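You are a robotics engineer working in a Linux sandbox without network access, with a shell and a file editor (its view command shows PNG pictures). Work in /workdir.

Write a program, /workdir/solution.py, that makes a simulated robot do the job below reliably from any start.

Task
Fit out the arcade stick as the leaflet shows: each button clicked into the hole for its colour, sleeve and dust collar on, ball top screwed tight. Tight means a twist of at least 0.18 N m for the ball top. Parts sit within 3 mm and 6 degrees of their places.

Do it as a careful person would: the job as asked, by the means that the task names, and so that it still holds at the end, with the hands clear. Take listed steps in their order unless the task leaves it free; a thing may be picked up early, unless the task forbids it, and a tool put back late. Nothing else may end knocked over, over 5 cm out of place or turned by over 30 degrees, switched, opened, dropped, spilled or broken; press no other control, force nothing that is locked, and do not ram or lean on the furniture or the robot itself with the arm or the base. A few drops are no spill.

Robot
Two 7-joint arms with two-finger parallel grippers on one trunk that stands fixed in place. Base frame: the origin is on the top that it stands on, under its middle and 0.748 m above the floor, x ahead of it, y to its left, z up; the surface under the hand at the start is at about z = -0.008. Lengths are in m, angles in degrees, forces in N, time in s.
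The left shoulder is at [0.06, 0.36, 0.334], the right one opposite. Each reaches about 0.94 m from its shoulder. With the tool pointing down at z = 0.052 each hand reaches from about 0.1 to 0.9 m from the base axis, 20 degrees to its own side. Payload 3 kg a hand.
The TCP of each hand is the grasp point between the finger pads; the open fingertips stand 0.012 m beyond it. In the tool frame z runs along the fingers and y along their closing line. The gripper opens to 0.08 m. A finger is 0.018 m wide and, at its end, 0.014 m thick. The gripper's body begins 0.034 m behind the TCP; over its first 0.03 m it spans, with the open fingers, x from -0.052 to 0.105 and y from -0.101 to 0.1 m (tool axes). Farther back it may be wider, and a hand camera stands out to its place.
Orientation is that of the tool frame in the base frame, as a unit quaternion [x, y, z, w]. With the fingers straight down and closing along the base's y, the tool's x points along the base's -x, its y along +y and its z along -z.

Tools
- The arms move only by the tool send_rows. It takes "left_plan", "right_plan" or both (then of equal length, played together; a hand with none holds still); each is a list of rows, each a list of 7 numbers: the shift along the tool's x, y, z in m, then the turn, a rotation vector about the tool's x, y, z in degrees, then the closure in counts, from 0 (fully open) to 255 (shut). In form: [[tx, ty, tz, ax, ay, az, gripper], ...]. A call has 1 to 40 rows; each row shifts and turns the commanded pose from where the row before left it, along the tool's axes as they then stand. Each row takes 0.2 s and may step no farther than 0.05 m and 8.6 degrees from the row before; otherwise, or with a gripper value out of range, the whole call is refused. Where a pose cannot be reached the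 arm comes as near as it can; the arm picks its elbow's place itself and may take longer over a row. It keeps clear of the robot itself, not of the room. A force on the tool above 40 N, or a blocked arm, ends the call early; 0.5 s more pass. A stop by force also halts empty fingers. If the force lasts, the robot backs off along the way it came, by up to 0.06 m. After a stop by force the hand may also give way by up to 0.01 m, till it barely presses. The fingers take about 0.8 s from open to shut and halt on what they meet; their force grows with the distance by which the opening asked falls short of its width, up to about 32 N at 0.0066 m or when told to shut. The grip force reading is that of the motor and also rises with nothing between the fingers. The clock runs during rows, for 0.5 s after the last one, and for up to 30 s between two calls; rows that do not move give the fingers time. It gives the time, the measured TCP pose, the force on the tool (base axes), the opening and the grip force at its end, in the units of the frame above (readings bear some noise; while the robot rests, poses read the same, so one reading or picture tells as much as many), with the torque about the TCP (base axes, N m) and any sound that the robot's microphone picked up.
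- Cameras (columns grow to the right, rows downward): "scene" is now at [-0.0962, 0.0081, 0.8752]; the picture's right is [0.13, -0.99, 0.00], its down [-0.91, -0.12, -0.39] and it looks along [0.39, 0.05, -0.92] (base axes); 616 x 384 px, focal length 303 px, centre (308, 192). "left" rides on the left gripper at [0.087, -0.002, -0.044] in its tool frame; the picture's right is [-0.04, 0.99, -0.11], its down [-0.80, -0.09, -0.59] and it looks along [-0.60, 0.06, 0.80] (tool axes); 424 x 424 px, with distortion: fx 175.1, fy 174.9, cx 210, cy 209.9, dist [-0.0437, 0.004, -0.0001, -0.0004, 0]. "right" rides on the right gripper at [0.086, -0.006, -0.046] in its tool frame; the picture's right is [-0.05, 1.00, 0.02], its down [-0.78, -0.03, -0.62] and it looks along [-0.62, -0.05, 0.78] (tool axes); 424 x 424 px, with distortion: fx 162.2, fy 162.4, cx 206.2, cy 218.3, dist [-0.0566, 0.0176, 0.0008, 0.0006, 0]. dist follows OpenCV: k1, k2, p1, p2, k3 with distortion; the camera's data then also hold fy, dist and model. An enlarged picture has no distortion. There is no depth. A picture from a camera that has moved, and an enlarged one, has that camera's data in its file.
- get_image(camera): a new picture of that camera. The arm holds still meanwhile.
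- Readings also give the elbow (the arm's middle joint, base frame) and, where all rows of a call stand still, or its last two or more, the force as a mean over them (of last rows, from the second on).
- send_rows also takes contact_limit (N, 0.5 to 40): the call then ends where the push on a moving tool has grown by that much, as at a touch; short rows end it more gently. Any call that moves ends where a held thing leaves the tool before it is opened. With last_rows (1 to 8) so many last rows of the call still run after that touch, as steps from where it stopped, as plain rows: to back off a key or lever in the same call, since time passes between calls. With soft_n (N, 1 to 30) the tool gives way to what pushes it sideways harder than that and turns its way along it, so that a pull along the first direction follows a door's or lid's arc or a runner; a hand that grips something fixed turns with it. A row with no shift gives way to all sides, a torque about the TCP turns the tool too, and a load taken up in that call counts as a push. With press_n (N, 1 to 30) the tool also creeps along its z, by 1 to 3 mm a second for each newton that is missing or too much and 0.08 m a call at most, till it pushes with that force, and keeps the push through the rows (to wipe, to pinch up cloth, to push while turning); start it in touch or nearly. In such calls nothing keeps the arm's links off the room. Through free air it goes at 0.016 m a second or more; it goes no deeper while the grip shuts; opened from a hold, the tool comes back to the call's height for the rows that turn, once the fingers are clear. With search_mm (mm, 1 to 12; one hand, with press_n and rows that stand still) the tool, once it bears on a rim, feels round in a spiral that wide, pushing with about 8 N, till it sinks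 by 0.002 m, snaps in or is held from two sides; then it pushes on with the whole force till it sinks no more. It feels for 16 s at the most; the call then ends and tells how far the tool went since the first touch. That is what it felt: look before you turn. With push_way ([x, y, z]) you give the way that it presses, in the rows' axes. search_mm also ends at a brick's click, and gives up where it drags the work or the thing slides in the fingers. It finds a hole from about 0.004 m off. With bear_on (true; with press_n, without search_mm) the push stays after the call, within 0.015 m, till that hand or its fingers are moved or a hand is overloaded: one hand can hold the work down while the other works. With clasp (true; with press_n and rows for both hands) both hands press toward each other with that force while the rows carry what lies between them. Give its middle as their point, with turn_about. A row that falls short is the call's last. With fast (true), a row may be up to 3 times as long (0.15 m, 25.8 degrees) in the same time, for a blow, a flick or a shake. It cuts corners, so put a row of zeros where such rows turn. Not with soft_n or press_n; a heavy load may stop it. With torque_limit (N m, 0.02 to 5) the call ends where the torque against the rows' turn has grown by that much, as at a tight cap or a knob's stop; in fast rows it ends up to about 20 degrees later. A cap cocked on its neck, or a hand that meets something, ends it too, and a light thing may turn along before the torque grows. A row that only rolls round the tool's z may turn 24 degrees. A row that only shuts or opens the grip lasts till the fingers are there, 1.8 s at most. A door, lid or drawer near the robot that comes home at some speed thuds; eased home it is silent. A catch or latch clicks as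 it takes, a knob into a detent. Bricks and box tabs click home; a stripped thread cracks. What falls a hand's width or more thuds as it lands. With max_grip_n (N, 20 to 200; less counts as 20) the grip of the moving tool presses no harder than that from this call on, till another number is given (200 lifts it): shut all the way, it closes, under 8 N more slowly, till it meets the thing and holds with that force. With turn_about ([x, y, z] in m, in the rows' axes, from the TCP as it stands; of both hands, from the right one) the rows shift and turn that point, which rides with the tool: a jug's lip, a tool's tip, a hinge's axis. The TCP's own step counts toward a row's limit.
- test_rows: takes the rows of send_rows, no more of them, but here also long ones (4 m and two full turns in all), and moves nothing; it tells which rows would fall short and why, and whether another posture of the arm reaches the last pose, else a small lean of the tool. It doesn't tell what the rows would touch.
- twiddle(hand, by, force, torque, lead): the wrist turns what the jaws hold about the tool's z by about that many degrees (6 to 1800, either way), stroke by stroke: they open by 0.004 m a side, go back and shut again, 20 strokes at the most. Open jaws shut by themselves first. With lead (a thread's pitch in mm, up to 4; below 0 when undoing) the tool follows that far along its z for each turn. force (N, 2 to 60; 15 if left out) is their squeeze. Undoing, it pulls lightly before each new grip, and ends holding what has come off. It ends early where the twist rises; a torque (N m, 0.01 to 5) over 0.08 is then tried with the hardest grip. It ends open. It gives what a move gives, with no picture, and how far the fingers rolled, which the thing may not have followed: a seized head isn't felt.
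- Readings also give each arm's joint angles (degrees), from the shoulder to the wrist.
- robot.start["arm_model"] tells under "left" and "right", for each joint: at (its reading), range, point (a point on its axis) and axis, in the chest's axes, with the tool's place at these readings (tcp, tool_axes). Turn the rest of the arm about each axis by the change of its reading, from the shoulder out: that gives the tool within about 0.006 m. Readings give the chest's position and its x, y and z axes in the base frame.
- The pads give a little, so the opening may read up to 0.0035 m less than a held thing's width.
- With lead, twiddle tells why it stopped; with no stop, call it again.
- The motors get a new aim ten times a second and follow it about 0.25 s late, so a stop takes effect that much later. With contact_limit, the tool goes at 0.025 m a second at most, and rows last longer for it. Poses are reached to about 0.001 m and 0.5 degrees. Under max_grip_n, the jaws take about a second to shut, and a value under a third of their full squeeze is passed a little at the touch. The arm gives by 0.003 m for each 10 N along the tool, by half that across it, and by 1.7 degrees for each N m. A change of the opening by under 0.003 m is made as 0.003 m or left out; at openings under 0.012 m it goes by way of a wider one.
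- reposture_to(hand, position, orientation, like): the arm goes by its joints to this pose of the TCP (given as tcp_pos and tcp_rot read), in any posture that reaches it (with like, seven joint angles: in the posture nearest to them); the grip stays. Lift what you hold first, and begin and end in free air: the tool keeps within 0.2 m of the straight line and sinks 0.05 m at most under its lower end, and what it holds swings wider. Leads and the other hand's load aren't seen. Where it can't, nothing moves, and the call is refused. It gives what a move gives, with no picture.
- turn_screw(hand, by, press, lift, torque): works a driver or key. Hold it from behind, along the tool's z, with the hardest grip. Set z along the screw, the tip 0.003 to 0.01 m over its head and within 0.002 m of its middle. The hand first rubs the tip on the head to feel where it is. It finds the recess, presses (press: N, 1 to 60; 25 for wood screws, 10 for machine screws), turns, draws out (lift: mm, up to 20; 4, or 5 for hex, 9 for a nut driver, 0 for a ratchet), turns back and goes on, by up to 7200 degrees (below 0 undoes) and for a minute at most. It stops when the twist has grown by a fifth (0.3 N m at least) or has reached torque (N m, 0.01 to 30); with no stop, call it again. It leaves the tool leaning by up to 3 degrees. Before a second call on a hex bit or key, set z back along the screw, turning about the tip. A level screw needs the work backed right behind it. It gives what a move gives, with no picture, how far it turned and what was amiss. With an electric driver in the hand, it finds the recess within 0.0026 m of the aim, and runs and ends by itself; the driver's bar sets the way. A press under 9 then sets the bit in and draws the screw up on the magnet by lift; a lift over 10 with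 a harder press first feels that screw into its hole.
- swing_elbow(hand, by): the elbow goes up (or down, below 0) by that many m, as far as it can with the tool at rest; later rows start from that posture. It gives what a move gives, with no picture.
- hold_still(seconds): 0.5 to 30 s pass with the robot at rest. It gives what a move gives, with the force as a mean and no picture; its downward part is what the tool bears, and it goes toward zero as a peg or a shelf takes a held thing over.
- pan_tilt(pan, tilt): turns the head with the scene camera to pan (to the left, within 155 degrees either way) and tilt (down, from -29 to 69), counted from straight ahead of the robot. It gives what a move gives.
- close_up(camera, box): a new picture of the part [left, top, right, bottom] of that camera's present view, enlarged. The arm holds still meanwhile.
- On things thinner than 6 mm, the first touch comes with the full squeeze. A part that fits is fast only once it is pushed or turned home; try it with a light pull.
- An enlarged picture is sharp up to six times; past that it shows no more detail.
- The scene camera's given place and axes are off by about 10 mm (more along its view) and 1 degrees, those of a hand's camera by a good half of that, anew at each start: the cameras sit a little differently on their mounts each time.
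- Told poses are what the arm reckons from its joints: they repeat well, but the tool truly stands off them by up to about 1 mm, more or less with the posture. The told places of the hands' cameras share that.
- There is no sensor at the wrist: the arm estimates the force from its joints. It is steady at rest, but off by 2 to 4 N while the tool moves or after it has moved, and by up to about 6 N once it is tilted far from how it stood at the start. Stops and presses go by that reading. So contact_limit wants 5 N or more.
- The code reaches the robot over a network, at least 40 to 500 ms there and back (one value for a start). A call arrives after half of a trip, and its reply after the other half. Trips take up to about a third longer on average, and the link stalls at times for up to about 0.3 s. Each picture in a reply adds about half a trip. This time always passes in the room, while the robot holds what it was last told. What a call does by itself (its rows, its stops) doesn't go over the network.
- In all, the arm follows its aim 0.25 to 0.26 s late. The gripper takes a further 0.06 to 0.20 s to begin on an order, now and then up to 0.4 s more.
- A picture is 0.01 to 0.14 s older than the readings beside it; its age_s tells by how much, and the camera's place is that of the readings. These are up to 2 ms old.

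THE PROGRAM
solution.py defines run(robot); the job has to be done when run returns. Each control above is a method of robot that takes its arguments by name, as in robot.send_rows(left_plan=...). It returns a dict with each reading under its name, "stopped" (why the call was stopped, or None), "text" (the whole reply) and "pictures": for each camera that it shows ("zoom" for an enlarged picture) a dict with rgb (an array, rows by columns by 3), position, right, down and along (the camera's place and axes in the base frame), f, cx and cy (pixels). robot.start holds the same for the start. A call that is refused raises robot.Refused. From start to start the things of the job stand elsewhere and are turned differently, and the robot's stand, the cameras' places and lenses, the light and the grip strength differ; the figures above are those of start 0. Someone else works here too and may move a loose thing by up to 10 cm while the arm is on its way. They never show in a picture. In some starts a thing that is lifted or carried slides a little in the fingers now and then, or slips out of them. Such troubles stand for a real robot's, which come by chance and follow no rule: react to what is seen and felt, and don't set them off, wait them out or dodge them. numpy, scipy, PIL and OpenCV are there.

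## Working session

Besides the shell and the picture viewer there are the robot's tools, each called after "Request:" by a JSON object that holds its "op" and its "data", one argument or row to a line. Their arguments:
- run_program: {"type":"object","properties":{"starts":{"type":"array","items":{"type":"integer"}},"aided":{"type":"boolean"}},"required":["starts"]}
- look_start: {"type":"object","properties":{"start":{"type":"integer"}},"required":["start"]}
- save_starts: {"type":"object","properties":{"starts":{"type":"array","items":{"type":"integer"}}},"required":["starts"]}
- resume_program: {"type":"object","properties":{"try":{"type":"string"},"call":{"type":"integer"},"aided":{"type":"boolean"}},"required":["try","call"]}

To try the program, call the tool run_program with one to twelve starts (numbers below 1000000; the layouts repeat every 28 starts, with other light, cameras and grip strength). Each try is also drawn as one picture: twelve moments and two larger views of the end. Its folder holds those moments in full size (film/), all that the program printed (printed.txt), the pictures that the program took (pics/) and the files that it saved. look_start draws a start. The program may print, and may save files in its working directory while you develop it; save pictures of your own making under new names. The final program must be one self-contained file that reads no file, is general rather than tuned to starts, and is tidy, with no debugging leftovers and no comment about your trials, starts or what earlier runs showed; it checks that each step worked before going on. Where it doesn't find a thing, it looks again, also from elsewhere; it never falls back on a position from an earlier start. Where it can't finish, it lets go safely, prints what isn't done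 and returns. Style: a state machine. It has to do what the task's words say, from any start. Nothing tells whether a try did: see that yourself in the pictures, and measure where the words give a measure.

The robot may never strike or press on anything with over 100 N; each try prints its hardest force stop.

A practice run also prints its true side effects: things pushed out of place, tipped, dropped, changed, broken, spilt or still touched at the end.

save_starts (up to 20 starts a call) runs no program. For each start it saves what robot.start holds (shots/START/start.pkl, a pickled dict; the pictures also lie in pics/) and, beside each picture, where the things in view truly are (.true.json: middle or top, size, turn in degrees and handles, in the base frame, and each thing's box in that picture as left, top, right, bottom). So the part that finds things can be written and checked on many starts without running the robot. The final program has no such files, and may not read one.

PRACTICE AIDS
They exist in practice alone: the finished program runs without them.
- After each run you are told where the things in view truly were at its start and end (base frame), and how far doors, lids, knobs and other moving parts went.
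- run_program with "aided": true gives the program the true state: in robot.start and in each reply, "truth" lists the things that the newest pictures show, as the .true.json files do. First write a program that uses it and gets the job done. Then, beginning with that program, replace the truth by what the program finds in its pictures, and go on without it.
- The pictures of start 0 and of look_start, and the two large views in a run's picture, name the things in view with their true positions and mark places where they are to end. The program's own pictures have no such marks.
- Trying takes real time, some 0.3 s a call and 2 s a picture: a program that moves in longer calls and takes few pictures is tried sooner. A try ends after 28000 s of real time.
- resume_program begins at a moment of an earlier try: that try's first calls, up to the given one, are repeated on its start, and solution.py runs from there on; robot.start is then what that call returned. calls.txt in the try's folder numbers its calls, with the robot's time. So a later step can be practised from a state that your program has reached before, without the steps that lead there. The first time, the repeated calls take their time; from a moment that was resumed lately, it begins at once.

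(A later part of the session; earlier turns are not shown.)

```bash
cd /workdir/dev; sed -n 420,600p src/80_job.py; cat src/75_grips.py
```

```text
        """Makes an arm the working one, after the other has been parked."""
        if self.arm and self.arm is not arm:
            self.travel(self.arm.parking())
        self.arm = arm

    def travel(self, joints):
        """Takes the working arm to a posture by a clear way, and by another if the robot refuses that."""
        arm = self.arm
        planner = Planner(arm, self.room, arm.opening)
        for _ in range(4):
            for posture in planner.route(arm.joints, joints):
                try:
                    arm.reposture(posture)
                except Refusal:
                    pose = arm.chain.forward(posture)[:2]
                    if planner.slide(arm.joints, [pose]) is None or not arm.can_reach(*pose):
                        arm.refused = np.vstack([arm.refused, posture])
                        break
                    arm.move(*pose)
            else:
                return
            if np.allclose(posture, joints):
                break
        raise Refusal("the robot finds no way there")

    def bring(self, places):
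        """Takes the hand over one of the stances, in straight lines if it can; returns whether there was one."""
        arm = self.arm
        if not places:
            return False
        planner = Planner(arm, self.room, arm.opening)
        places = sorted(places, key=lambda place: place.cost + self.dislike(place) + angle_between(place.rotation, arm.rotation) / 90)
        good = [place for place in places if place.cost < places[0].cost + 2]
        for rise, place in itertools.product((0, 0.035, 0.1), good[:6]):
            level = max(arm.position[2], place.high[2]) + rise
            poses = [(np.array([*arm.position[:2], level]), arm.rotation), (np.array([*place.high[:2], level]), place.rotation),
                     (place.high, place.rotation)]
            run = planner.slide(arm.joints, poses)
            if run is None:
                continue
            down, _ = arm.chain.follow(run[-1:], place.low, place.rotation)
            if planner.strain(down) < planner.strain(place.joints[None]) + 1.5:
                for position, rotation in poses:
                    if norm(position - arm.position) > 0.003 or angle_between(rotation, arm.rotation) > 2:
                        arm.move(position, rotation)
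                break
        else:
            place = places[0]
            self.travel(place.joints)
        self.stance = place
        if not arm.can_reach(place.low, place.rotation):
            self.avoided.append(place)
            raise Setback("the arm can't go down there")
        return True

    def go_over(self, aim):
        """Takes the empty hand over aim(rotation), as upright as it can be there."""
        planner = Planner(self.arm, self.room, self.arm.opening)
        hover = self.seat.position[2] + self.seat.height / 2 + 0.035
        if not any(self.bring(stances(planner, pitches, aim, hover)) for pitches in PITCH_TIERS):
            raise Setback(f"the hand can't get at the {self.seat.kind}")

    def lower(self, point, step):
        """Lowers the hand by touch, past light brushes; returns whether it got to the point."""
        for _ in range(3):
            level = self.arm.position[2]
            if not self.arm.feel(point, step) or self.arm.position[2] < point[2] + 0.002:
                return True
            if self.arm.position[2] > level - 0.0007:
                break
        return False

    def dislike(self, stance):
        """Extra cost for stances like those that have failed in this step."""
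        return 4 * sum(other.arm is stance.arm and norm(other.low - stance.low) < 0.02
                       and angle_between(other.rotation, stance.rotation) < 25 for other in self.avoided)

    def let_go(self):
        arm = self.arm
        self.last_seen = arm.position
        arm.set_opening(arm.opening + 0.008)
        arm.held = None
        arm.move(self.stance.high, self.stance.rotation, step=0.01)

    # ------------------------------------------------------------ looking

    def look_over(self):
        """Parks the arms and finds the case and the loose parts anew from above."""
        room = self.room
        self.use(None)
        self.overview = self.rig.overview()
        self.follow_case(find_case(Map(self.overview, room.case.position[2]), room.case.fitted), self.overview)
        room.parts = find_parts(self.overview, room)

    def view_from(self, point, radius, *wish):
        """A close-up of a point from about the wished side, or None if the working arm can't see it."""
        joints = Planner(self.arm, self.room, FULL_OPENING).viewpoint(point + UP * (0.005 + self.room.doubt), *wish)
        if joints is None:
            return None
        try:
            self.travel(joints)
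        except Refusal:
            return None
        return self.arm.look(point, radius)

    def note_parts(self, view, middle, radius, expected=None):
        """Brings the room's parts up to date with a hand camera's view; returns those that it shows."""
        room = self.room
        fresh = find_parts(view, room, around(middle, radius), self.arm.fingers(), expected)

        def trust(part):
            if part in fresh:
                return part.score + (part.score >= SURE)
            return part.score - 0.3 * (norm(part.position - middle) < 0.7 * radius)

        old = [part for part in room.parts if part is not expected and trust(part) > SURE - 0.3]
        room.parts = surest(fresh + old, room.wanted, trust)
        return [part for part in room.parts if part in fresh]

    def look_at_case(self, point):
        """Measures the case anew near a point, and looks farther if it has been moved."""
        arm, case = self.arm, self.room.case
        point = np.array([*point[:2], case.position[2]])
        seen = fit(arm.look(point, 0.085), case, CASE_SLACK, (0.005, 0.002, 0.001), arm.fingers())
        if seen.score > 0.55:
            self.room.case = seen
            return
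        view = arm.look(point, 0.25)
        if not self.follow_case(find_case(Map(view, point[2], around(point, 0.3)), case.fitted, arm.fingers()), view):
            raise Setback("the case isn't where it was")

    def follow_case(self, seen, view):
        """Takes over the place of the case as it was seen; returns whether it was seen."""
        case = self.room.case
        if seen and norm(seen.rim() - case.rim())[:2].max() > 0.004:
            moved = copy.copy(case)
            moved.position = view.on_level(view.project(seen.position), case.position[2])
            moved.axes = spin(UP, np.arctan2(seen.axes[1, 0], seen.axes[0, 0]))
            self.room.case = fit(view, moved, CASE_SLACK, (0.005, 0.002, 0.001))
        return seen is not None

    def check_grip(self):
        """Sees how the part sits in the fingers now; returns whether that could be made out."""
        arm = self.arm
        if arm.opening < 0.6 * arm.held.shape.width:
            raise Setback(f"the {arm.held.kind} has left the fingers")
        part, hiders = arm.carried(), arm.fingers()
        view = arm.look(part.position, 0.032)
        best = fit(view, part, (0.0003, 0.0005, 0.0005, 0.2, 0.2, 0), (0.0015, 0.001), hiders, arm.rotation)
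        slid = fit(view, part, (0.003, 0.0007, 0.004, 1, 6, 1), (0.01, 0.004, 0.002, 0.001, 0.001), hiders, arm.rotation)
        if slid.score > best.score + 0.1:
            best = slid
        if best.score > 0.55:
            arm.hold(best)
        return best.score > 0.55

    def is_seated(self, view, hiders=()):
        """Whether a view shows the step's part in its seat."""
        part = self.seat.moved(UP * UNCLICKED / 2 * (self.seat.shape is BUTTON))
        seen = fit(view, part, (0.0005, 0.0005, 0.002, 0.5, 0.5, 0), (0.004, 0.002, 0.001), hiders)
        return seen.score > 0.55 and norm(seen.position - part.position) < 0.0025


def run(robot):
    Job(robot).run()
# ---------------------------------------------------------------- ways to take and to place

CARRY_HEIGHT = 0.055
STROKE = 160
PITCH_TIERS = [(0,), (-10, 10), (-20, 20), (-15, 15, -25, 30), (40, -30)]
CRAMPED_TIERS = np.array_split(sorted(range(-34, 63, 2), key=abs), 4)
RIGHTING_PITCHES = (55, 50, 45, 35, -25, -20, -10)


def lowest_tip(rotation):
    """The lowest edge of the fingertips, from the TCP."""
    lean = rotation[2, 0]
    return rotation @ (-np.sign(lean) * FINGER_HALF_WIDTH * (abs(lean) > 0.05), 0, FINGERTIP)


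def upright_pitch(held):
    """The pitch of the hand at which a held part stands upright."""
    return np.degrees(np.arctan2(held.axis[0], -held.axis[2]))


def grip_point(part, rotation, room, grip=0):
    """Where the TCP goes to take a part."""
    rise = part.scale * part.shape.grips[grip] - part.height / 2
    if part.tilt > 30:
        rise = min(rise, 0.0065) if part.tilt < 135 else -0.003
    point = part.position + part.axis * rise - 0.003 * grip * rotation[:, 2] * (1, 1, 0)
    floor = room.support(part.position) + (0.0045 if part.shape is COLLAR else 0.0025)
    return np.array([*point[:2], max(point[2], floor - lowest_tip(rotation)[2])])


def release_point(held, seat, rotation, room):
    """Where the TCP is when a held part is as far into its seat as the fingers can take it."""
    point = seat.position - rotation @ held.position
    if held.shape is BALL:
        return point + UP * held.scale * THREAD_LENGTH
    floor = room.case.position[2] + (0.0058 if held.shape is BUTTON else 0.003)
    return np.array([*point[:2], max(point[2] + 0.001, floor - lowest_tip(rotation)[2])])


def entry_height(seat, room):
    """The height at which a part's foot first meets its seat."""
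    return room.case.position[2] + (0 if seat.shape is BUTTON else seat.scale * SHAFT_HEIGHT)


def approach_opening(part):
    width = part.scale * part.shape.width if part.tilt < 135 else 2 * part.radius
    return width + 0.014


def release_opening(part):
    return part.scale * part.shape.width + 0.007


def stances(planner, pitches, aim, hover, yaws=range(0, 360, 15), watched=None):
    """Stances at aim(rotation), the best first; the camera should see the watched point from above them."""
    found, room = [], planner.room
    for pitch, yaw in itertools.product(pitches, yaws):
        rotation = tool_down(yaw, pitch)
        low = aim(rotation)
        high = np.array([*low[:2], max(hover, low[2] + 0.025)])
        stance = planner.stance(pitch, rotation, low, high, (pitch / 20) ** 2)
        if stance and watched is not None:
            seen = room.in_sight(high + rotation @ planner.arm.eye, watched + circle(0.012, 6), room.work()[1:2])
            stance = stance._replace(cost=stance.cost + 6 * (1 - seen.mean()))
        found += [stance] if stance else []
    return sorted(found, key=stance_cost)


def taking_stances(arm, room, part, pitch, cramped):
    """Stances at a loose part; in a cramped place the jaws open less and may take it higher up."""
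    planner = Planner(arm, room, approach_opening(part) - 0.007 * cramped, without=part)
    heading = np.degrees(np.arctan2(part.axis[1], part.axis[0]))
    yaws = (heading, heading + 180) if 10 < part.tilt < 170 else range(0, 360, 5 if cramped else 15)
    watched = np.array([*part.position[:2], room.support(part.position) + 0.007])
    return [stance._replace(cost=stance.cost + grip ** 2)
            for grip in range(len(part.shape.grips) if cramped else 1)
            for stance in stances(planner, [pitch], lambda rotation: grip_point(part, rotation, room, grip),
                                  room.case.position[2] + CARRY_HEIGHT, yaws, watched)]


def seating_stances(arm, room, held, seat):
    planner = Planner(arm, room, release_opening(held))
    pitch = upright_pitch(held)
    hover = entry_height(seat, room) + 0.028 - (tool_down(0, pitch) @ held.foot)[2]
    return stances(planner, [pitch], lambda rotation: release_point(held, seat, rotation, room), hover, range(0, 360, 10))


def turning_stances(arm, room, ball):
    """Stances round the ball top on its thread; those cost more that allow only short strokes."""
    planner, found = Planner(arm, room, release_opening(ball) + 0.002), []
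    for pitches in PITCH_TIERS:
        for stance in stances(planner, pitches, lambda _: ball.position + 0.001 * UP, ball.position[2] + 0.05, range(0, 360, 30))[:8]:
            joints, _ = arm.chain.follow(stance.joints, stance.low, stance.rotation)
            stroke = sum(abs(planner.free_turn(joints, ball.position, way * STROKE / 2)) for way in (-1, 1))
            found.append(stance._replace(cost=stance.cost + 2 * STROKE / (stroke + 1)))
        if any(stance.cost < 8 for stance in found):
            break
    return found


def as_held(part, stance):
    return part.moved(-stance.low @ stance.rotation, stance.rotation.T)


def plan_fetch(arms, room, part, seat, cramped=False):
    """Stances to take a part from, the best first, and whether it can go from them straight to its seat."""
    direct, indirect = [], []
    for pitches in CRAMPED_TIERS if cramped else PITCH_TIERS if part.tilt < 30 else [RIGHTING_PITCHES]:
        for arm, pitch in itertools.product(arms, pitches):
            takes = taking_stances(arm, room, part, pitch, cramped)
            if part.tilt > 10:
                indirect += [take._replace(cost=0.1 * take.cost + righting_left(as_held(part, take))) for take in takes]
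            elif takes:
                seats = seating_stances(arm, room, as_held(part, takes[0]), seat)
                direct += [take._replace(cost=take.cost + seats[0].cost) for take in takes if seats]
                indirect += takes
        if any(stance.cost < 8 for stance in direct) or cramped and indirect:
            break
    if not indirect and not cramped:
        return plan_fetch(arms, room, part, seat, True)
    return sorted(direct or indirect, key=stance_cost), bool(direct)


def parts_in_the_way(arms, room, part, seat):
    """The loose parts that keep the hand from a part."""
    bare = copy.copy(room)
    bare.parts = [part]
    for take in plan_fetch(arms, bare, part, seat)[0][:1]:
        spheres = hand_spheres(take.opening)
        centres = take.low + spheres[:, :3] @ take.rotation.T
        return [other for other in room.parts
                if other is not part and np.min(distances(centres, [bulk(other)]) - spheres[:, 3:]) < 0.006]
    return []


def righting_left(held):
    """By how many degrees the hand's easy pitches fall short of standing a held part up."""
    return max(0.0, abs(wrap(upright_pitch(held) - 12)) - 25)


def free_spots(room, near):
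    """Places on the top with room all round them, the nearest first."""
    x, y = np.meshgrid(np.arange(0.1, 0.6, 0.04), np.arange(-0.3, 0.6, 0.04))
    spots = np.stack([x.ravel(), y.ravel(), np.full(x.size, room.table)], 1)
    gaps = distances(spots, room.furniture() + room.work()[1:]).min(1)
    order = np.argsort(norm(spots - near) - 3 * np.minimum(gaps, 0.09))
    return spots[order][gaps[order] > 0.045]
```

```bash
cd /workdir/dev; cat src/70_plan.py src/60_room.py
```

```text
# ---------------------------------------------------------------- planning

Stance = namedtuple("Stance", "cost arm opening pitch rotation low high joints")
RETREATS = [(0, 0, 0.04), (0, 0, 0.12), (0, 0, 0.22), (0.08, 0, 0.04), (0.2, 0, 0.12)]
LEVERS = np.array([0.7, 0.7, 0.5, 0.5, 0.25, 0.25, 0.12])


def stance_cost(stance):
    return stance.cost


class Planner:
    """Clear poses and ways for one arm among the solids of the room, as they stand now."""

    def __init__(self, arm, room, opening, without=None):
        self.arm, self.chain, self.room, self.opening = arm, arm.chain, room, opening
        other = next(other for other in arm.rig.arms if other is not arm)
        self.solids = room.furniture() + room.work(without) + other.solids(other.parking())
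        self.hand = hand_spheres(opening)
        self.loaded = self.hand
        if arm.held:
            self.loaded = np.vstack([self.hand, [*arm.held.position, np.hypot(arm.held.radius, arm.held.height / 2)]])

    def hand_gaps(self, spheres, position, rotation):
        """Gaps (..., solids) between the hand and each solid."""
        centres = position[..., None, :] + spheres[:, :3] @ rotation.swapaxes(-1, -2)
        return (distances(centres, self.solids) - spheres[:, 3:]).min(-2)

    def arm_gaps(self, joints):
        """Gaps of the links to each solid, of wrist and hand to the own upper arm, and to refused postures."""
        position, rotation, centres = self.chain.forward(joints)
        link, radius = self.chain.ball_link, self.chain.ball_radius
        to_room = (distances(centres[:, link > 1], self.solids) - radius[link > 1, None]).min(1)
        palm = position[:, None] + np.array([(0, -0.07, -0.065), (0, 0.07, -0.065), (0.075, 0, -0.055)]) @ rotation.swapaxes(1, 2)
        outer, reach = np.hstack([centres[:, link > 3], palm]), np.r_[radius[link > 3], [0.04] * 3]
        to_self = norm(outer[:, :, None] - centres[:, None, link < 3]) - reach[:, None] - radius[link < 3]
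        to_refused = np.radians(np.abs(joints[:, None] - self.arm.refused)) @ LEVERS - 0.08
        return np.column_stack([to_room, to_self.min((1, 2)), to_refused])

    def strain(self, joints):
        """Cost of postures for nearness to joint ends and solids; infinite where too near."""
        margin, gap = self.chain.margin(joints), self.arm_gaps(joints).min(1)
        cost = 2 * np.exp(-margin / 12).sum(1) + 4 * np.exp(-gap / 0.02) + np.maximum(joints[:, 3] - 155, 0) / 5
        cost += 0.4 * norm(joints[:, [2, 4]] / 90) ** 2 + 8 * np.exp(-self.chain.dexterity(joints) / 0.02)
        return np.where((margin.min(1) > 3) & (gap > 0.008), cost, np.inf)

    def stance(self, pitch, rotation, low, high, cost=0.0):
        """The best posture for going straight down from high to low and back, or None."""
        for way in (low[None], np.linspace(low, high, 6)):
            gaps = self.hand_gaps(self.hand, way, rotation).min(0)
            if gaps.min() < 0.0015:
                return None
        lower = self.chain.postures(low, rotation, 6.0)
        strain = self.strain(lower) if len(lower) else np.empty(0)
        best = [index for index in np.argsort(strain)[:8] if np.isfinite(strain[index])]
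        if not best:
            return None
        upper, miss = self.chain.follow(lower[best], high, rotation, 3)
        total = (strain[best] + self.strain(upper)) / 2 + (np.abs(upper - lower[best]).max(1) / 30) ** 4
        total += np.abs(upper - self.arm.joints) @ LEVERS / 300 + np.where(miss < 0.001, 0, np.inf)
        if not np.isfinite(total.min()):
            return None
        cost += total.min() + 3 * np.exp(-gaps / 0.006).sum()
        return Stance(cost, self.arm, self.opening, pitch, rotation, low, high, upper[total.argmin()])

    def gaps(self, joints):
        """All gaps (postures, ...) of the arm, the hand and what it holds."""
        return np.hstack([self.arm_gaps(joints), self.hand_gaps(self.loaded, *self.chain.forward(joints)[:2])])

    def is_clear(self, joints):
        """Whether a run of postures keeps its distance from each thing, or at least what its ends have."""
        gaps = self.gaps(joints)
        return np.all(gaps > np.minimum(0.012, gaps[[0, -1]].min(0) - 0.003))

    def slide(self, joints, poses):
        """The postures along straight moves through poses, or None if the way isn't clear."""
        run = [joints]
        for position, rotation in poses:
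            start, axes, _ = self.chain.forward(run[-1])
            turn = Rotation.from_matrix(axes.T @ rotation).as_rotvec()
            for share in np.linspace(0, 1, 2 + int(max(norm(position - start) / 0.012, norm(turn) / 0.1)))[1:]:
                joints, miss = self.chain.follow(run[-1], start + share * (position - start),
                                                 axes @ Rotation.from_rotvec(share * turn).as_matrix(), 1)
                if miss > 0.001 or self.chain.margin(joints).min() < 3 or np.abs(joints - run[-1]).max() > 10:
                    return None
                run.append(joints)
        return np.array(run) if self.is_clear(np.array(run)) else None

    def free_turn(self, joints, pivot, most):
        """How many of so many degrees the hand can turn, clockwise about the upright line through a pivot."""
        run, angles = [joints], np.linspace(0, most, 2 + int(abs(most) / 6))
        position, rotation, _ = self.chain.forward(joints)
        for turn in spin(UP, -np.radians(angles[1:])):
            run.append(self.chain.follow(run[-1], pivot + turn @ (position - pivot), turn @ rotation, 1)[0])
        run = np.array(run)
        gap = np.hstack([self.arm_gaps(run), self.hand_gaps(self.hand, *self.chain.forward(run)[:2])]).min(1)
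        margin, dexterity = self.chain.margin(run).min(1), self.chain.dexterity(run)
        free = (gap > min(0.01, gap[0] - 0.001)) & (margin > min(8, margin[0] - 1)) & (dexterity > min(0.04, 0.85 * dexterity[0]))
        free[1:] &= np.abs(np.diff(run, axis=0)).max(1) < 12
        return angles[np.cumprod(free).sum() - 1]

    def route(self, start, goal):
        """Postures that lead clear from start to goal, each a short way from the one before."""
        def between(a, b, step):
            return np.linspace(a, b, 2 + int(np.radians(np.abs(b - a)) @ LEVERS / step))

        nodes = [start, goal, self.arm.parking()]
        for joints, retreat in itertools.product((start, goal), RETREATS):
            position, rotation, _ = self.chain.forward(joints)
            nodes.append(self.chain.follow(joints, position + retreat, rotation)[0])
        dice = np.random.default_rng(0)
        mixes = dice.dirichlet(np.full(len(nodes), 0.25), 300) @ nodes
        extra = np.concatenate([nodes[2:] + self.arm.visited, mixes + dice.normal(size=mixes.shape) * dice.uniform(0, 30, (300, 1))])
        extra = extra[self.chain.margin(extra).min(1) > 5]
        gaps = self.gaps(np.concatenate([nodes[:2], extra]))
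        roomy = np.all(gaps[2:] > np.minimum(0.025, gaps[:2].min(0) + 0.005), axis=1)
        nodes = np.concatenate([nodes[:2], extra[roomy]])
        lengths = norm((nodes[:, None] - nodes) * LEVERS) + 10
        checked = set()
        for _ in range(300):
            _, previous = dijkstra(lengths, indices=1, return_predecessors=True)
            way = [0]
            while way[-1] > 1 or way[-1] == 0:
                way.append(previous[way[-1]])
            if way[-1] != 1:
                break
            for a, b in zip(way, way[1:]):
                if (a, b) not in checked and not self.is_clear(between(nodes[a], nodes[b], 0.02)):
                    lengths[a, b] = lengths[b, a] = np.inf
                    lengths[max(a, b)] *= 1.1 if max(a, b) > 1 else 1
                    break
                checked.add((a, b))
            else:
                return [joints for a, b in zip(way, way[1:]) for joints in between(nodes[a], nodes[b], 1.0)[1:]]
        raise Refusal("no clear way was found for the arm")

    def viewpoint(self, point, yaw, pitch, distance, slant):
        """A posture, as near as can be to the one asked, from which the hand camera sees a point.

        slant is the angle between the fingers and the line of sight.
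        """
        changes = itertools.product(range(-150, 181, 30), (0, -15, 15, -30, -45), (0, 0.06, 0.14, 0.26, 0.4))
        for turn, lean, back in sorted(changes, key=lambda c: abs(c[0]) / 60 + abs(c[1]) / 10 + c[2] / 0.05):
            rotation = tool_down(yaw + turn, pitch + lean)
            eye = point - rotation @ spin([0, 1, 0], -np.radians(slant)) @ UP * (distance + back)
            position = eye - rotation @ self.arm.eye
            if self.hand_gaps(self.hand, position, rotation).min() > 0.015 and self.room.in_sight(eye, point, self.room.work()[1:2]):
                stance = self.stance(0, rotation, position, position)
                if stance and stance.cost < 5:
                    return stance.joints
        return None
# ---------------------------------------------------------------- the room

SELF_DISTANCE = 0.01


def box(low, high, origin=np.zeros(3), axes=np.eye(3), corner=0.0, pad=0.0):
    """A solid between two corners in a frame, its upright edges rounded and its faces padded."""
    low, high = np.array(low, float), np.array(high, float)
    return np.concatenate([origin + axes @ (low + high) / 2, axes.ravel(), (high - low) / 2, [corner, pad]])


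def post(foot, radius, height, axes=np.eye(3), pad=0.0):
    return box((-radius, -radius, 0), (radius, radius, height), foot, axes, radius, pad)


def bulk(part, pad=0.0):
    return post(part.foot, part.radius, part.height, part.axes, pad)


def distances(points, solids):
    """Signed distances (..., solids) from points to solids."""
    solids = np.array(solids, np.float32)
    axes, half, corner = solids[:, 3:12].reshape(-1, 3, 3), solids[:, 12:15], solids[:, 15]
    flat = np.reshape(points, (-1, 3)).astype(np.float32)
    x, y, z = (np.abs(flat @ axes[..., i].T - dot(solids[:, :3], axes[..., i])) - half[:, i] for i in range(3))

    def beyond(a, b):
        return np.sqrt(np.maximum(a, 0) ** 2 + np.maximum(b, 0) ** 2) + np.minimum(np.maximum(a, b), 0)

    gaps = beyond(beyond(x + corner, y + corner) - corner, z) - solids[:, 16]
    return gaps.reshape(*np.shape(points)[:-1], len(solids))


def trunk(shoulders):
    """The robot's mast and the pedestals of its arms."""
    solids = [post(-0.02 * UP, 0.055, 0.07), post(0.05 * UP, 0.042, 0.03),
              box((-0.04, -0.025, 0.08), (0.071, 0.025, 0.1)), post(0.1 * UP, 0.022, 0.9, spin([0, 1, 0], -0.22))]
    for shoulder in shoulders:
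        foot = shoulder * (1, 1, 0)
        solids += [box((-0.155, -0.092, -0.02), (0.075, 0.092, 0.025), foot, corner=0.05),
                   box((-0.14, -0.072, 0), (0.07, 0.072, 0.11), foot, corner=0.065),
                   post(foot, 0.058, 0.2, pad=SELF_DISTANCE)]
    return solids


class Room:
    """What is known of the things round the robot; doubt is how far their places may be off."""

    def __init__(self, shoulders):
        self.trunk = trunk(shoulders)
        self.case = self.card = self.wall = self.other_mat = None
        self.parts = []
        self.on_shaft = []
        self.wanted = {kind: 2 if shape is BUTTON else 1 for kind, (shape, _) in KINDS.items()}
        self.doubt = 0.03

    @property
    def table(self):
        return self.case.position[2] - self.case.scale * CASE_HEIGHT

    def support(self, point):
        return self.case.position[2] if self.case.covers(point) else self.table

    def foreign(self, point):
        """Whether a point lies well within the other job's mat."""
        if self.other_mat is None:
            return False
        return cv2.pointPolygonTest(self.other_mat.astype(np.float32), point[:2].tolist(), True) > 0.015

    def seat(self, kind, hole=None):
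        """A part as it is to end."""
        if hole is None:
            foot = SHAFT + UP * (SHAFT_SHOULDER if KINDS[kind][0] is BALL else 0)
        else:
            foot = HOLES[hole] - BUTTON_BODY * UP
        return Part(kind, self.case.scale, self.case.place(foot + UP * KINDS[kind][0].height / 2))

    def furniture(self):
        """The trunk, the walls, the leaflet and the other job, which gets the more room the farther in."""
        (foot, axes, width), (edge, heading) = self.card, self.wall
        square = spin(UP, heading)
        solids = [box((-1, 0, -1), (1, 1, 2), edge, square, pad=0.012 + self.doubt),
                  box((FARTHEST, -2, -1), (2, 2, 2)),
                  box((0, -width / 2, -0.02), (0.12, width / 2, CARD_HEIGHT * width), foot, axes, pad=0.006 + self.doubt)]
        if self.other_mat is not None:
            corner = square @ [*(self.other_mat @ square[:2, :2]).max(0), self.table]
            solids += [box((-0.3, -1, -0.1), (0, -inset, height), corner, square)
                       for inset, height in ((0.025, 0.005), (0.09, 0.025), (0.16, 0.1))]
            solids.append(box((-0.04, -1, -0.1), (0.3, -0.14, 0.3), corner, square, pad=self.doubt))
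        return self.trunk + solids

    def work(self, without=None):
        """The top, the case with what is on it, and the loose parts."""
        case, k, pad = self.case, self.case.scale, self.doubt
        half = k * CASE_HALF
        solids = [box((-2, -2, -1), (2, 2, self.table), pad=pad),
                  box((*-half, -0.1), (*half, 0), case.position, case.axes, k * CASE_CORNER, pad),
                  post(case.place(SHAFT), k * SHAFT_RADIUS, k * SHAFT_HEIGHT, pad=pad)]
        for hole in case.fitted:
            solids += [post(case.place(HOLES[hole]), k * radius, k * (height - BUTTON_BODY))
                       for radius, height in BUTTON.rings[[4, 7]]]
        parts = self.parts + [self.seat(kind) for kind in self.on_shaft]
        return solids + [bulk(part, 0.002 + pad) for part in parts if part is not without]

    def in_sight(self, eye, points, more=()):
        """Whether neither the furniture nor more solids stand between an eye and the points."""
        shares = np.linspace(0, 1, 48)[:-1] ** 2 * 0.85
        along = points[..., None, :] + (eye - points)[..., None, :] * shares[:, None]
        return distances(along, [*self.furniture(), *more]).min((-1, -2)) > 0
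```

```bash
cd /workdir/dev; cat src/00_head.py src/10_maths.py src/20_kinematics.py src/65_arm.py
```

```text
"""Fits out the arcade stick: eight buttons, then sleeve, dust collar and ball top.

The job is a state machine (class Job, at the end). Before it come the tools that it uses:
the arms' kinematics, the fitting of outlines in pictures, a model of the room and a planner.
"""
import copy
import functools
import itertools
from collections import namedtuple

import cv2
import numpy as np
from scipy.optimize import least_squares
from scipy.sparse.csgraph import dijkstra
from scipy.spatial.transform import Rotation
# ---------------------------------------------------------------- small maths

UP = np.array([0.0, 0.0, 1.0])
FINGERS_DOWN = np.diag([-1.0, 1.0, -1.0])


def dot(a, b):
    return np.sum(a * b, axis=-1)


def norm(a):
    return np.linalg.norm(a, axis=-1)


def unit(a):
    a = np.asarray(a, float)
    return a / np.maximum(norm(a), 1e-12)[..., None]


def wrap(degrees):
    return (degrees + 180.0) % 360.0 - 180.0


def apply(R, v):
    return (R @ np.asarray(v)[..., None])[..., 0]


def spin(axis, radians):
    """Rotation matrices about one unit axis."""
    K = np.cross(np.eye(3), axis)
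    angle = np.asarray(radians)[..., None, None]
    return np.eye(3) + np.sin(angle) * K + (1 - np.cos(angle)) * (K @ K)


def angle_between(a, b):
    """Degrees between two orientations."""
    return np.degrees(Rotation.from_matrix(a.T @ b).magnitude())


def tool_down(yaw, pitch=0.0):
    """Fingers down, the hand camera facing yaw; pitch leans the hand about its closing line."""
    return spin(UP, np.radians(yaw)) @ spin([0, 1, 0], np.radians(pitch)) @ FINGERS_DOWN
# ---------------------------------------------------------------- kinematics


def turn_between(axis, a, b):
    """Angle in radians about the axis that takes a towards b."""
    return np.arctan2(dot(np.cross(a, b), axis), dot(a, b) - dot(a, axis) * dot(b, axis))


def two_turns(first, second, a, b, sign):
    """Angles (s, t) with spin(first, s) spin(second, t) a = b, for square axes; NaN if none."""
    p, q = dot(b, first), dot(a, second)
    with np.errstate(invalid="ignore"):
        r = sign * np.sqrt(dot(a, a) - p * p - q * q)
    mid = p[..., None] * first + q[..., None] * second + r[..., None] * np.cross(first, second)
    return turn_between(first, mid, b), turn_between(second, a, mid)


class Chain:
    """Joint geometry of one arm, with spheres that cover its links."""

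    def __init__(self, start, hand):
        model = start["arm_model"][hand]
        chest, axes = np.array(start["chest position"]), np.array(start["chest axes"])
        self.at = np.array(model["at"])
        self.limits = np.array(model["range"])
        self.points = chest + np.array(model["point"]) @ axes
        self.axes = unit(np.array(model["axis"]) @ axes)
        self.tcp = chest + np.array(model["tcp"]) @ axes
        self.tool = Rotation.from_matrix((np.array(model["tool_axes"]) @ axes).T).as_matrix()
        self.shoulder = self.points[1]
        self.side = np.sign(self.shoulder[1])

        top, elbow, wrist, flange = self.points[[2, 3, 5, 6]]
        upper = unit(top - self.shoulder)
        fore = self.axes[4] * np.sign(self.axes[4] @ (wrist - elbow))
        strut, down = -self.side * self.axes[5], self.tool[:, 2]
        balls = [(1, self.shoulder + s * self.axes[1], 0.062) for s in (-0.075, 0.075)]
        balls += [(2, self.shoulder + s * upper, 0.064) for s in (0.1, 0.17, 0.24)]
        balls += [(3, elbow + s * self.axes[3], 0.06) for s in (-0.06, 0.0, 0.06)]
        balls += [(3, wrist - s * fore, 0.062) for s in (0.32, 0.26, 0.2)]
        balls += [(4, wrist - s * fore + 0.08 * strut, 0.042) for s in (0.16, 0.11, 0.06)]
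        balls += [(4, wrist + 0.07 * strut, 0.062), (5, wrist, 0.056)]
        balls += [(5, flange - s * down, r) for s, r in ((0.15, 0.052), (0.11, 0.052), (0.07, 0.047), (0.035, 0.047))]
        self.ball_link = np.array([b[0] for b in balls])
        self.ball_centre = np.array([b[1] for b in balls])
        self.ball_radius = np.array([b[2] for b in balls])

    def links(self, q):
        """Rigid motions (R, t) of the seven links for joint angles q (..., 7)."""
        angles = np.radians(np.asarray(q) - self.at)
        R, t, turns, shifts = np.eye(3), np.zeros(3), [], []
        for i in range(7):
            joint = spin(self.axes[i], angles[..., i])
            t = t + apply(R, self.points[i] - apply(joint, self.points[i]))
            R = R @ joint
            turns.append(R)
            shifts.append(t)
        return np.stack(turns, -3), np.stack(shifts, -2)

    def forward(self, q):
        """TCP, tool axes and the centres of the link spheres."""
        R, t = self.links(q)
        balls = apply(R[..., self.ball_link, :, :], self.ball_centre) + t[..., self.ball_link, :]
        return apply(R[..., 6, :, :], self.tcp) + t[..., 6, :], R[..., 6, :, :] @ self.tool, balls

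    def margin(self, q):
        """Degrees left to the nearest end of each joint."""
        return np.minimum(q - self.limits[:, 0], self.limits[:, 1] - q)

    def postures(self, position, rotation, step=4.0):
        """All postures that reach a pose, sampled along the last joint."""
        a, s, elbow, wrist = self.axes, self.shoulder, self.points[3], self.points[5]
        last = np.radians(np.arange(*self.limits[6], step) - self.at[6])
        turn = rotation @ self.tool.T
        R = turn @ spin(a[6], -last)
        flange = position + turn @ (self.points[6] - self.tcp)
        reach = flange + apply(R, wrist - self.points[6]) - s
        u, v = wrist - elbow, s - elbow
        with np.errstate(invalid="ignore"):
            bend = np.arccos((u @ u + v @ v - dot(reach, reach)) / (2 * norm(u) * norm(v)))
        q4 = turn_between(a[3], u, v) - bend
        to_shoulder = elbow + apply(spin(a[3], -q4), v) - wrist
        found = []
        for wrist_sign, shoulder_sign in itertools.product((1, -1), repeat=2):
            q5, q6 = two_turns(a[4], a[5], -apply(R.swapaxes(-1, -2), reach), to_shoulder, wrist_sign)
            S = R @ spin(a[5], -q6) @ spin(a[4], -q5) @ spin(a[3], -q4)
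            q1, q2 = two_turns(a[0], a[1], np.broadcast_to(a[2], reach.shape), apply(S, a[2]), shoulder_sign)
            q3 = turn_between(a[2], a[3], apply(spin(a[1], -q2) @ spin(a[0], -q1) @ S, a[3]))
            found.append(np.stack([q1, q2, q3, q4, q5, q6, last], -1))
        middle = self.limits.mean(1)
        q = middle + wrap(np.degrees(np.concatenate(found)) + self.at - middle)
        return q[np.all(self.margin(q) > 3, axis=1)]

    def jacobian(self, q):
        """How each joint shifts and turns the tool (..., 7, 6), with the tool's pose."""
        R, t = self.links(q)
        axes, points = apply(R, self.axes), apply(R, self.points) + t
        tcp = apply(R[..., 6, :, :], self.tcp) + t[..., 6, :]
        return np.concatenate([np.cross(axes, tcp[..., None, :] - points), axes], -1), tcp, R[..., 6, :, :] @ self.tool

    def dexterity(self, q):
        """How far the tool moves for a radian of the joints, the way that it moves least."""
        return np.linalg.svd(self.jacobian(q)[0] * np.repeat([1, 0.3], 3), compute_uv=False)[..., -1]

    def follow(self, q, position, rotation, steps=6):
        """Posture that least joint motion leads to from q (..., 7), and the distance left."""
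        q = np.array(q, float)
        for share in [1 / n for n in range(steps, 0, -1)] + [1, 1]:
            J, tcp, axes = self.jacobian(q)
            miss = Rotation.from_matrix(rotation @ axes.swapaxes(-1, -2)).as_rotvec()
            error = np.concatenate([position - tcp, miss], -1)
            gain = np.linalg.solve(J.swapaxes(-1, -2) @ J + 1e-5 * np.eye(6), error[..., None])
            q = q + share * np.degrees(J @ gain)[..., 0]
        return q, norm(position - self.forward(q)[0])

# ---------------------------------------------------------------- the robot

FULL_OPENING = 0.08
FINGERTIP = 0.012
FINGER_HALF_WIDTH = 0.009


class Setback(Exception):
    """A step didn't go as planned."""


class Refusal(Setback):
    """The robot wouldn't do a call, and nothing has moved."""


def fill(low, high, radius):
    """Spheres (x, y, z, radius) that fill a box."""
    lines = [np.linspace(a + radius, b - radius, 1 + int(np.ceil((b - a - 2 * radius) / (1.6 * radius))))
             for a, b in zip(low, high)]
    return np.array([(*centre, radius) for centre in itertools.product(*lines)])


PALM = np.concatenate([fill((-0.032, -0.103, -0.0535), (0.032, 0.103, -0.0335), 0.01),
                       fill((-0.032, -0.104, -0.105), (0.032, 0.104, -0.041), 0.032),
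                       fill((-0.054, -0.022, -0.1), (-0.01, 0.022, -0.034), 0.022),
                       fill((0.025, -0.026, -0.085), (0.11, 0.026, -0.027), 0.016),
                       fill((0.04, -0.02, -0.15), (0.088, 0.02, -0.11), 0.02)])
FINGER = np.concatenate([fill((-0.009, 0, -0.008), (0.009, 0.014, FINGERTIP), 0.004),
                         fill((-0.011, 0.003, -0.04), (0.011, 0.028, -0.008), 0.011)])


def hand_spheres(opening):
    """Spheres that cover the gripper and its camera, in the tool frame."""
    finger = FINGER + (0, opening / 2, 0, 0)
    return np.concatenate([PALM, finger, finger * (1, -1, 1, 1)])


class Rig:
    """The robot with its latest readings and its scene camera."""

    def __init__(self, robot):
        self.robot, self.readings = robot, robot.start
        self.arms = [Arm(self, "left"), Arm(self, "right")]
        self.scene_fix = np.zeros(6)
        self.heard_snap = False

    def act(self, tool, **arguments):
        try:
            self.readings = getattr(self.robot, tool)(**arguments)
        except self.robot.Refused as refusal:
            raise Refusal(f"{tool} was refused: {refusal}") from None
        self.heard_snap |= any(line.startswith("heard") and "snap" in line for line in self.readings["text"].splitlines())
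        return self.readings

    def close_up(self, camera, low, high):
        return self.robot.close_up(camera=camera, box=[float(v) for v in (*low, *high)])["pictures"]["zoom"]

    def overview(self, tiles=3):
        """A sharp view of the work area from the scene camera."""
        whole = View(self.robot.get_image(camera="scene")["pictures"]["scene"])
        (near, right), (far, left) = WORK_AREA
        corners = whole.project(np.array([(near, 0, 0), (0.1, left, 0), (0.1, right, 0), (far + 0.1, 0, 0)]))
        low, high = np.maximum(corners.min(0), 1), np.minimum(corners.max(0), whole.size - 1)
        size = whole.size * min(0.98, np.max((high - low) / whole.size))
        low = np.clip((low + high - size) / 2, 2, whole.size - size - 2)
        cells = [low + size * cell / tiles for cell in itertools.product(range(tiles), repeat=2)]
        return View(stitch([self.close_up("scene", cell - 1, cell + size / tiles + 1) for cell in cells]), self.scene_fix)


class Arm:
    """One arm with its gripper and camera.

    aim is the pose that it was last told; held is the part in its fingers, in the tool frame.
    """

    def __init__(self, rig, name):
        self.rig, self.name = rig, name
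        self.chain = Chain(rig.readings, name)
        self.lens = rig.readings["pictures"][name]
        self.mount = {key: self.lens[key] @ self.rotation for key in ("right", "down", "along")}
        self.eye = (self.lens["position"] - self.position) @ self.rotation
        self.fix = np.zeros(6)
        self.aim = self.position, self.rotation
        self.asked_opening = FULL_OPENING
        self.held = None
        self.refused = np.empty((0, 7))
        self.visited = []

    def reading(self, what):
        return np.array(self.rig.readings[f"{self.name}_{what}"])

    @property
    def position(self):
        return self.reading("tcp_pos")

    @property
    def rotation(self):
        return Rotation.from_quat(self.reading("tcp_rot")).as_matrix()

    @property
    def joints(self):
        return self.reading("joint angles")

    @property
    def opening(self):
        return float(self.reading("opening"))

    def carried(self):
        return self.held.moved(self.position, self.rotation)

    def hold(self, part):
        self.held = part.moved(-self.position @ self.rotation, self.rotation.T)

    def camera_at(self, position, rotation):
        told = {key: rotation @ axis for key, axis in self.mount.items()}
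        return View(dict(self.lens, position=position + rotation @ self.eye, **told), self.fix)

    def look(self, point, radius):
        """A close-up from the hand camera of what lies within a radius of a point."""
        whole = self.camera_at(self.position, self.rotation)
        pixels = whole.project(point + radius * np.concatenate([circle(1), [UP / 2, -UP / 2]]))
        low, high = np.clip([pixels.min(0), pixels.max(0)], 0, whole.size)
        size = whole.size * np.clip(np.max((high - low) / whole.size), 1 / 6, 0.95)
        low = np.clip((low + high - size) / 2, 1, whole.size - size - 1)
        return View(self.rig.close_up(self.name, low, low + size), self.fix)

    def fingers(self):
        """Corners of the blocks of the gripper that the hand camera can't see through."""
        gap, blocks = self.opening / 2, [((-0.03, 0.03), (-0.102, 0.102), (-0.04, -0.034))]
        for side in (-1, 1):
            blocks += [((-0.009, 0.009), (side * gap, side * (gap + 0.014)), (-0.007, FINGERTIP)),
                       ((-0.01, 0.01), (side * (gap + 0.009), side * (gap + 0.026)), (-0.034, -0.007))]
        return [self.position + np.array(list(itertools.product(*block))) @ self.rotation.T for block in blocks]

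    def solids(self, joints):
        """The arm in a posture, as an obstacle."""
        position, rotation, centres = self.chain.forward(joints)
        links = [post(centre, 0, 0, pad=radius + SELF_DISTANCE) for centre, radius in zip(centres, self.chain.ball_radius)]
        links.append(post(self.chain.shoulder - 0.15 * UP, 0.058, 0.18, pad=SELF_DISTANCE))
        return links + [box((-0.055, -0.105, -0.1), (0.11, 0.105, 0.015), position, rotation, pad=SELF_DISTANCE)]

    def line(self, position, rotation, step):
        """Poses on a straight way from the present aim."""
        start, axes = self.aim
        turn = np.zeros(3) if rotation is None else Rotation.from_matrix(axes.T @ rotation).as_rotvec()
        count = int(np.clip(np.ceil(max(norm(position - start) / step, np.degrees(norm(turn)) / 6)), 1, 40))
        return [(start + share * (position - start), axes @ Rotation.from_rotvec(share * turn).as_matrix())
                for share in np.linspace(0, 1, count + 1)[1:]]

    def arc(self, pivot, degrees, step, sink=0.0):
        """Poses of a clockwise turn about the upright line through a pivot."""
        start, axes = self.aim
        shares = np.linspace(0, 1, 2 + int(abs(degrees) / step))[1:]
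        return [(pivot + turn @ (start - pivot) - share * sink * UP, turn @ axes)
                for share, turn in zip(shares, spin(UP, -np.radians(degrees) * shares))]

    def plan(self, poses):
        """The rows that lead from the present aim through poses; the robot takes shifts to 0.1 mm."""
        (start, axes), rows = self.aim, []
        for position, rotation in poses:
            shift = np.round((position - start) @ axes, 4)
            turn = Rotation.from_matrix(axes.T @ rotation).as_rotvec(degrees=True)
            rows.append([*shift.tolist(), *turn.tolist(), float(255 * (1 - self.asked_opening / FULL_OPENING))])
            start, axes = start + axes @ shift, rotation
        return {f"{self.name}_plan": rows}

    def play(self, poses, **options):
        """Goes through poses; returns why that was stopped, if it was."""
        stopped = self.rig.act("send_rows", **self.plan(poses), **options)["stopped"]
        self.aim = (self.position, self.rotation) if stopped or "press_n" in options else poses[-1]
        return stopped

    def can_reach(self, position, rotation):
        return "fall short" not in self.rig.robot.test_rows(**self.plan(self.line(position, rotation, 0.02)))["text"]

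    def move(self, position, rotation=None, step=0.02, **options):
        """Goes straight to a pose."""
        for _ in range(3):
            stopped = self.play(self.line(position, rotation, step), **options)
            if stopped:
                raise Setback(stopped)
            if norm(position - self.position) < 0.002:
                return
            self.aim = self.position, self.rotation
        raise Setback("the arm fell short of its aim")

    def rise(self, level):
        """Goes straight up to a level, also out of a touch."""
        for _ in range(3):
            goal = np.array([*self.aim[0][:2], max(level, self.position[2])])
            if not self.play(self.line(goal, None, 0.01)):
                return
        raise Setback("the hand can't be raised")

    def feel(self, position, step=0.0012):
        """Creeps towards a point; returns whether a touch stopped it."""
        start, axes = self.aim
        stopped = self.play(self.line(position, None, step), contact_limit=6)
        if stopped and "as was asked" not in stopped:
            raise Setback(stopped)
        if stopped:
            way = unit(position - start)
            self.aim = start + way * dot(self.position - start, way), axes
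        return bool(stopped)

    def set_opening(self, opening):
        self.asked_opening = min(opening, FULL_OPENING)
        self.play([self.aim] * 2)

    def reposture(self, joints):
        position, rotation, _ = self.chain.forward(joints)
        self.visited = self.visited[-11:] + [self.joints]
        stopped = self.rig.act("reposture_to", hand=self.name, position=position.tolist(), like=joints.tolist(),
                               orientation=Rotation.from_matrix(rotation).as_quat().tolist())["stopped"]
        arrived = not stopped and norm(position - self.position) < 0.002
        self.aim = (position, rotation) if arrived else (self.position, self.rotation)
        if stopped:
            raise Setback(stopped)

    def parking(self):
        """The posture in which the arm is high up and out of the scene camera's way, its elbow off the wall."""
        postures = self.chain.postures(np.array([0.45, 0.28 * self.chain.side, 0.55]), FINGERS_DOWN, 1.0)
        elbows = self.chain.forward(postures)[2][:, self.chain.ball_link == 3][:, 1]
        return postures[np.argmin(norm(elbows - (0, 0.32 * self.chain.side, 0.7)) + np.abs(postures[:, 2]) / 5000)]
```

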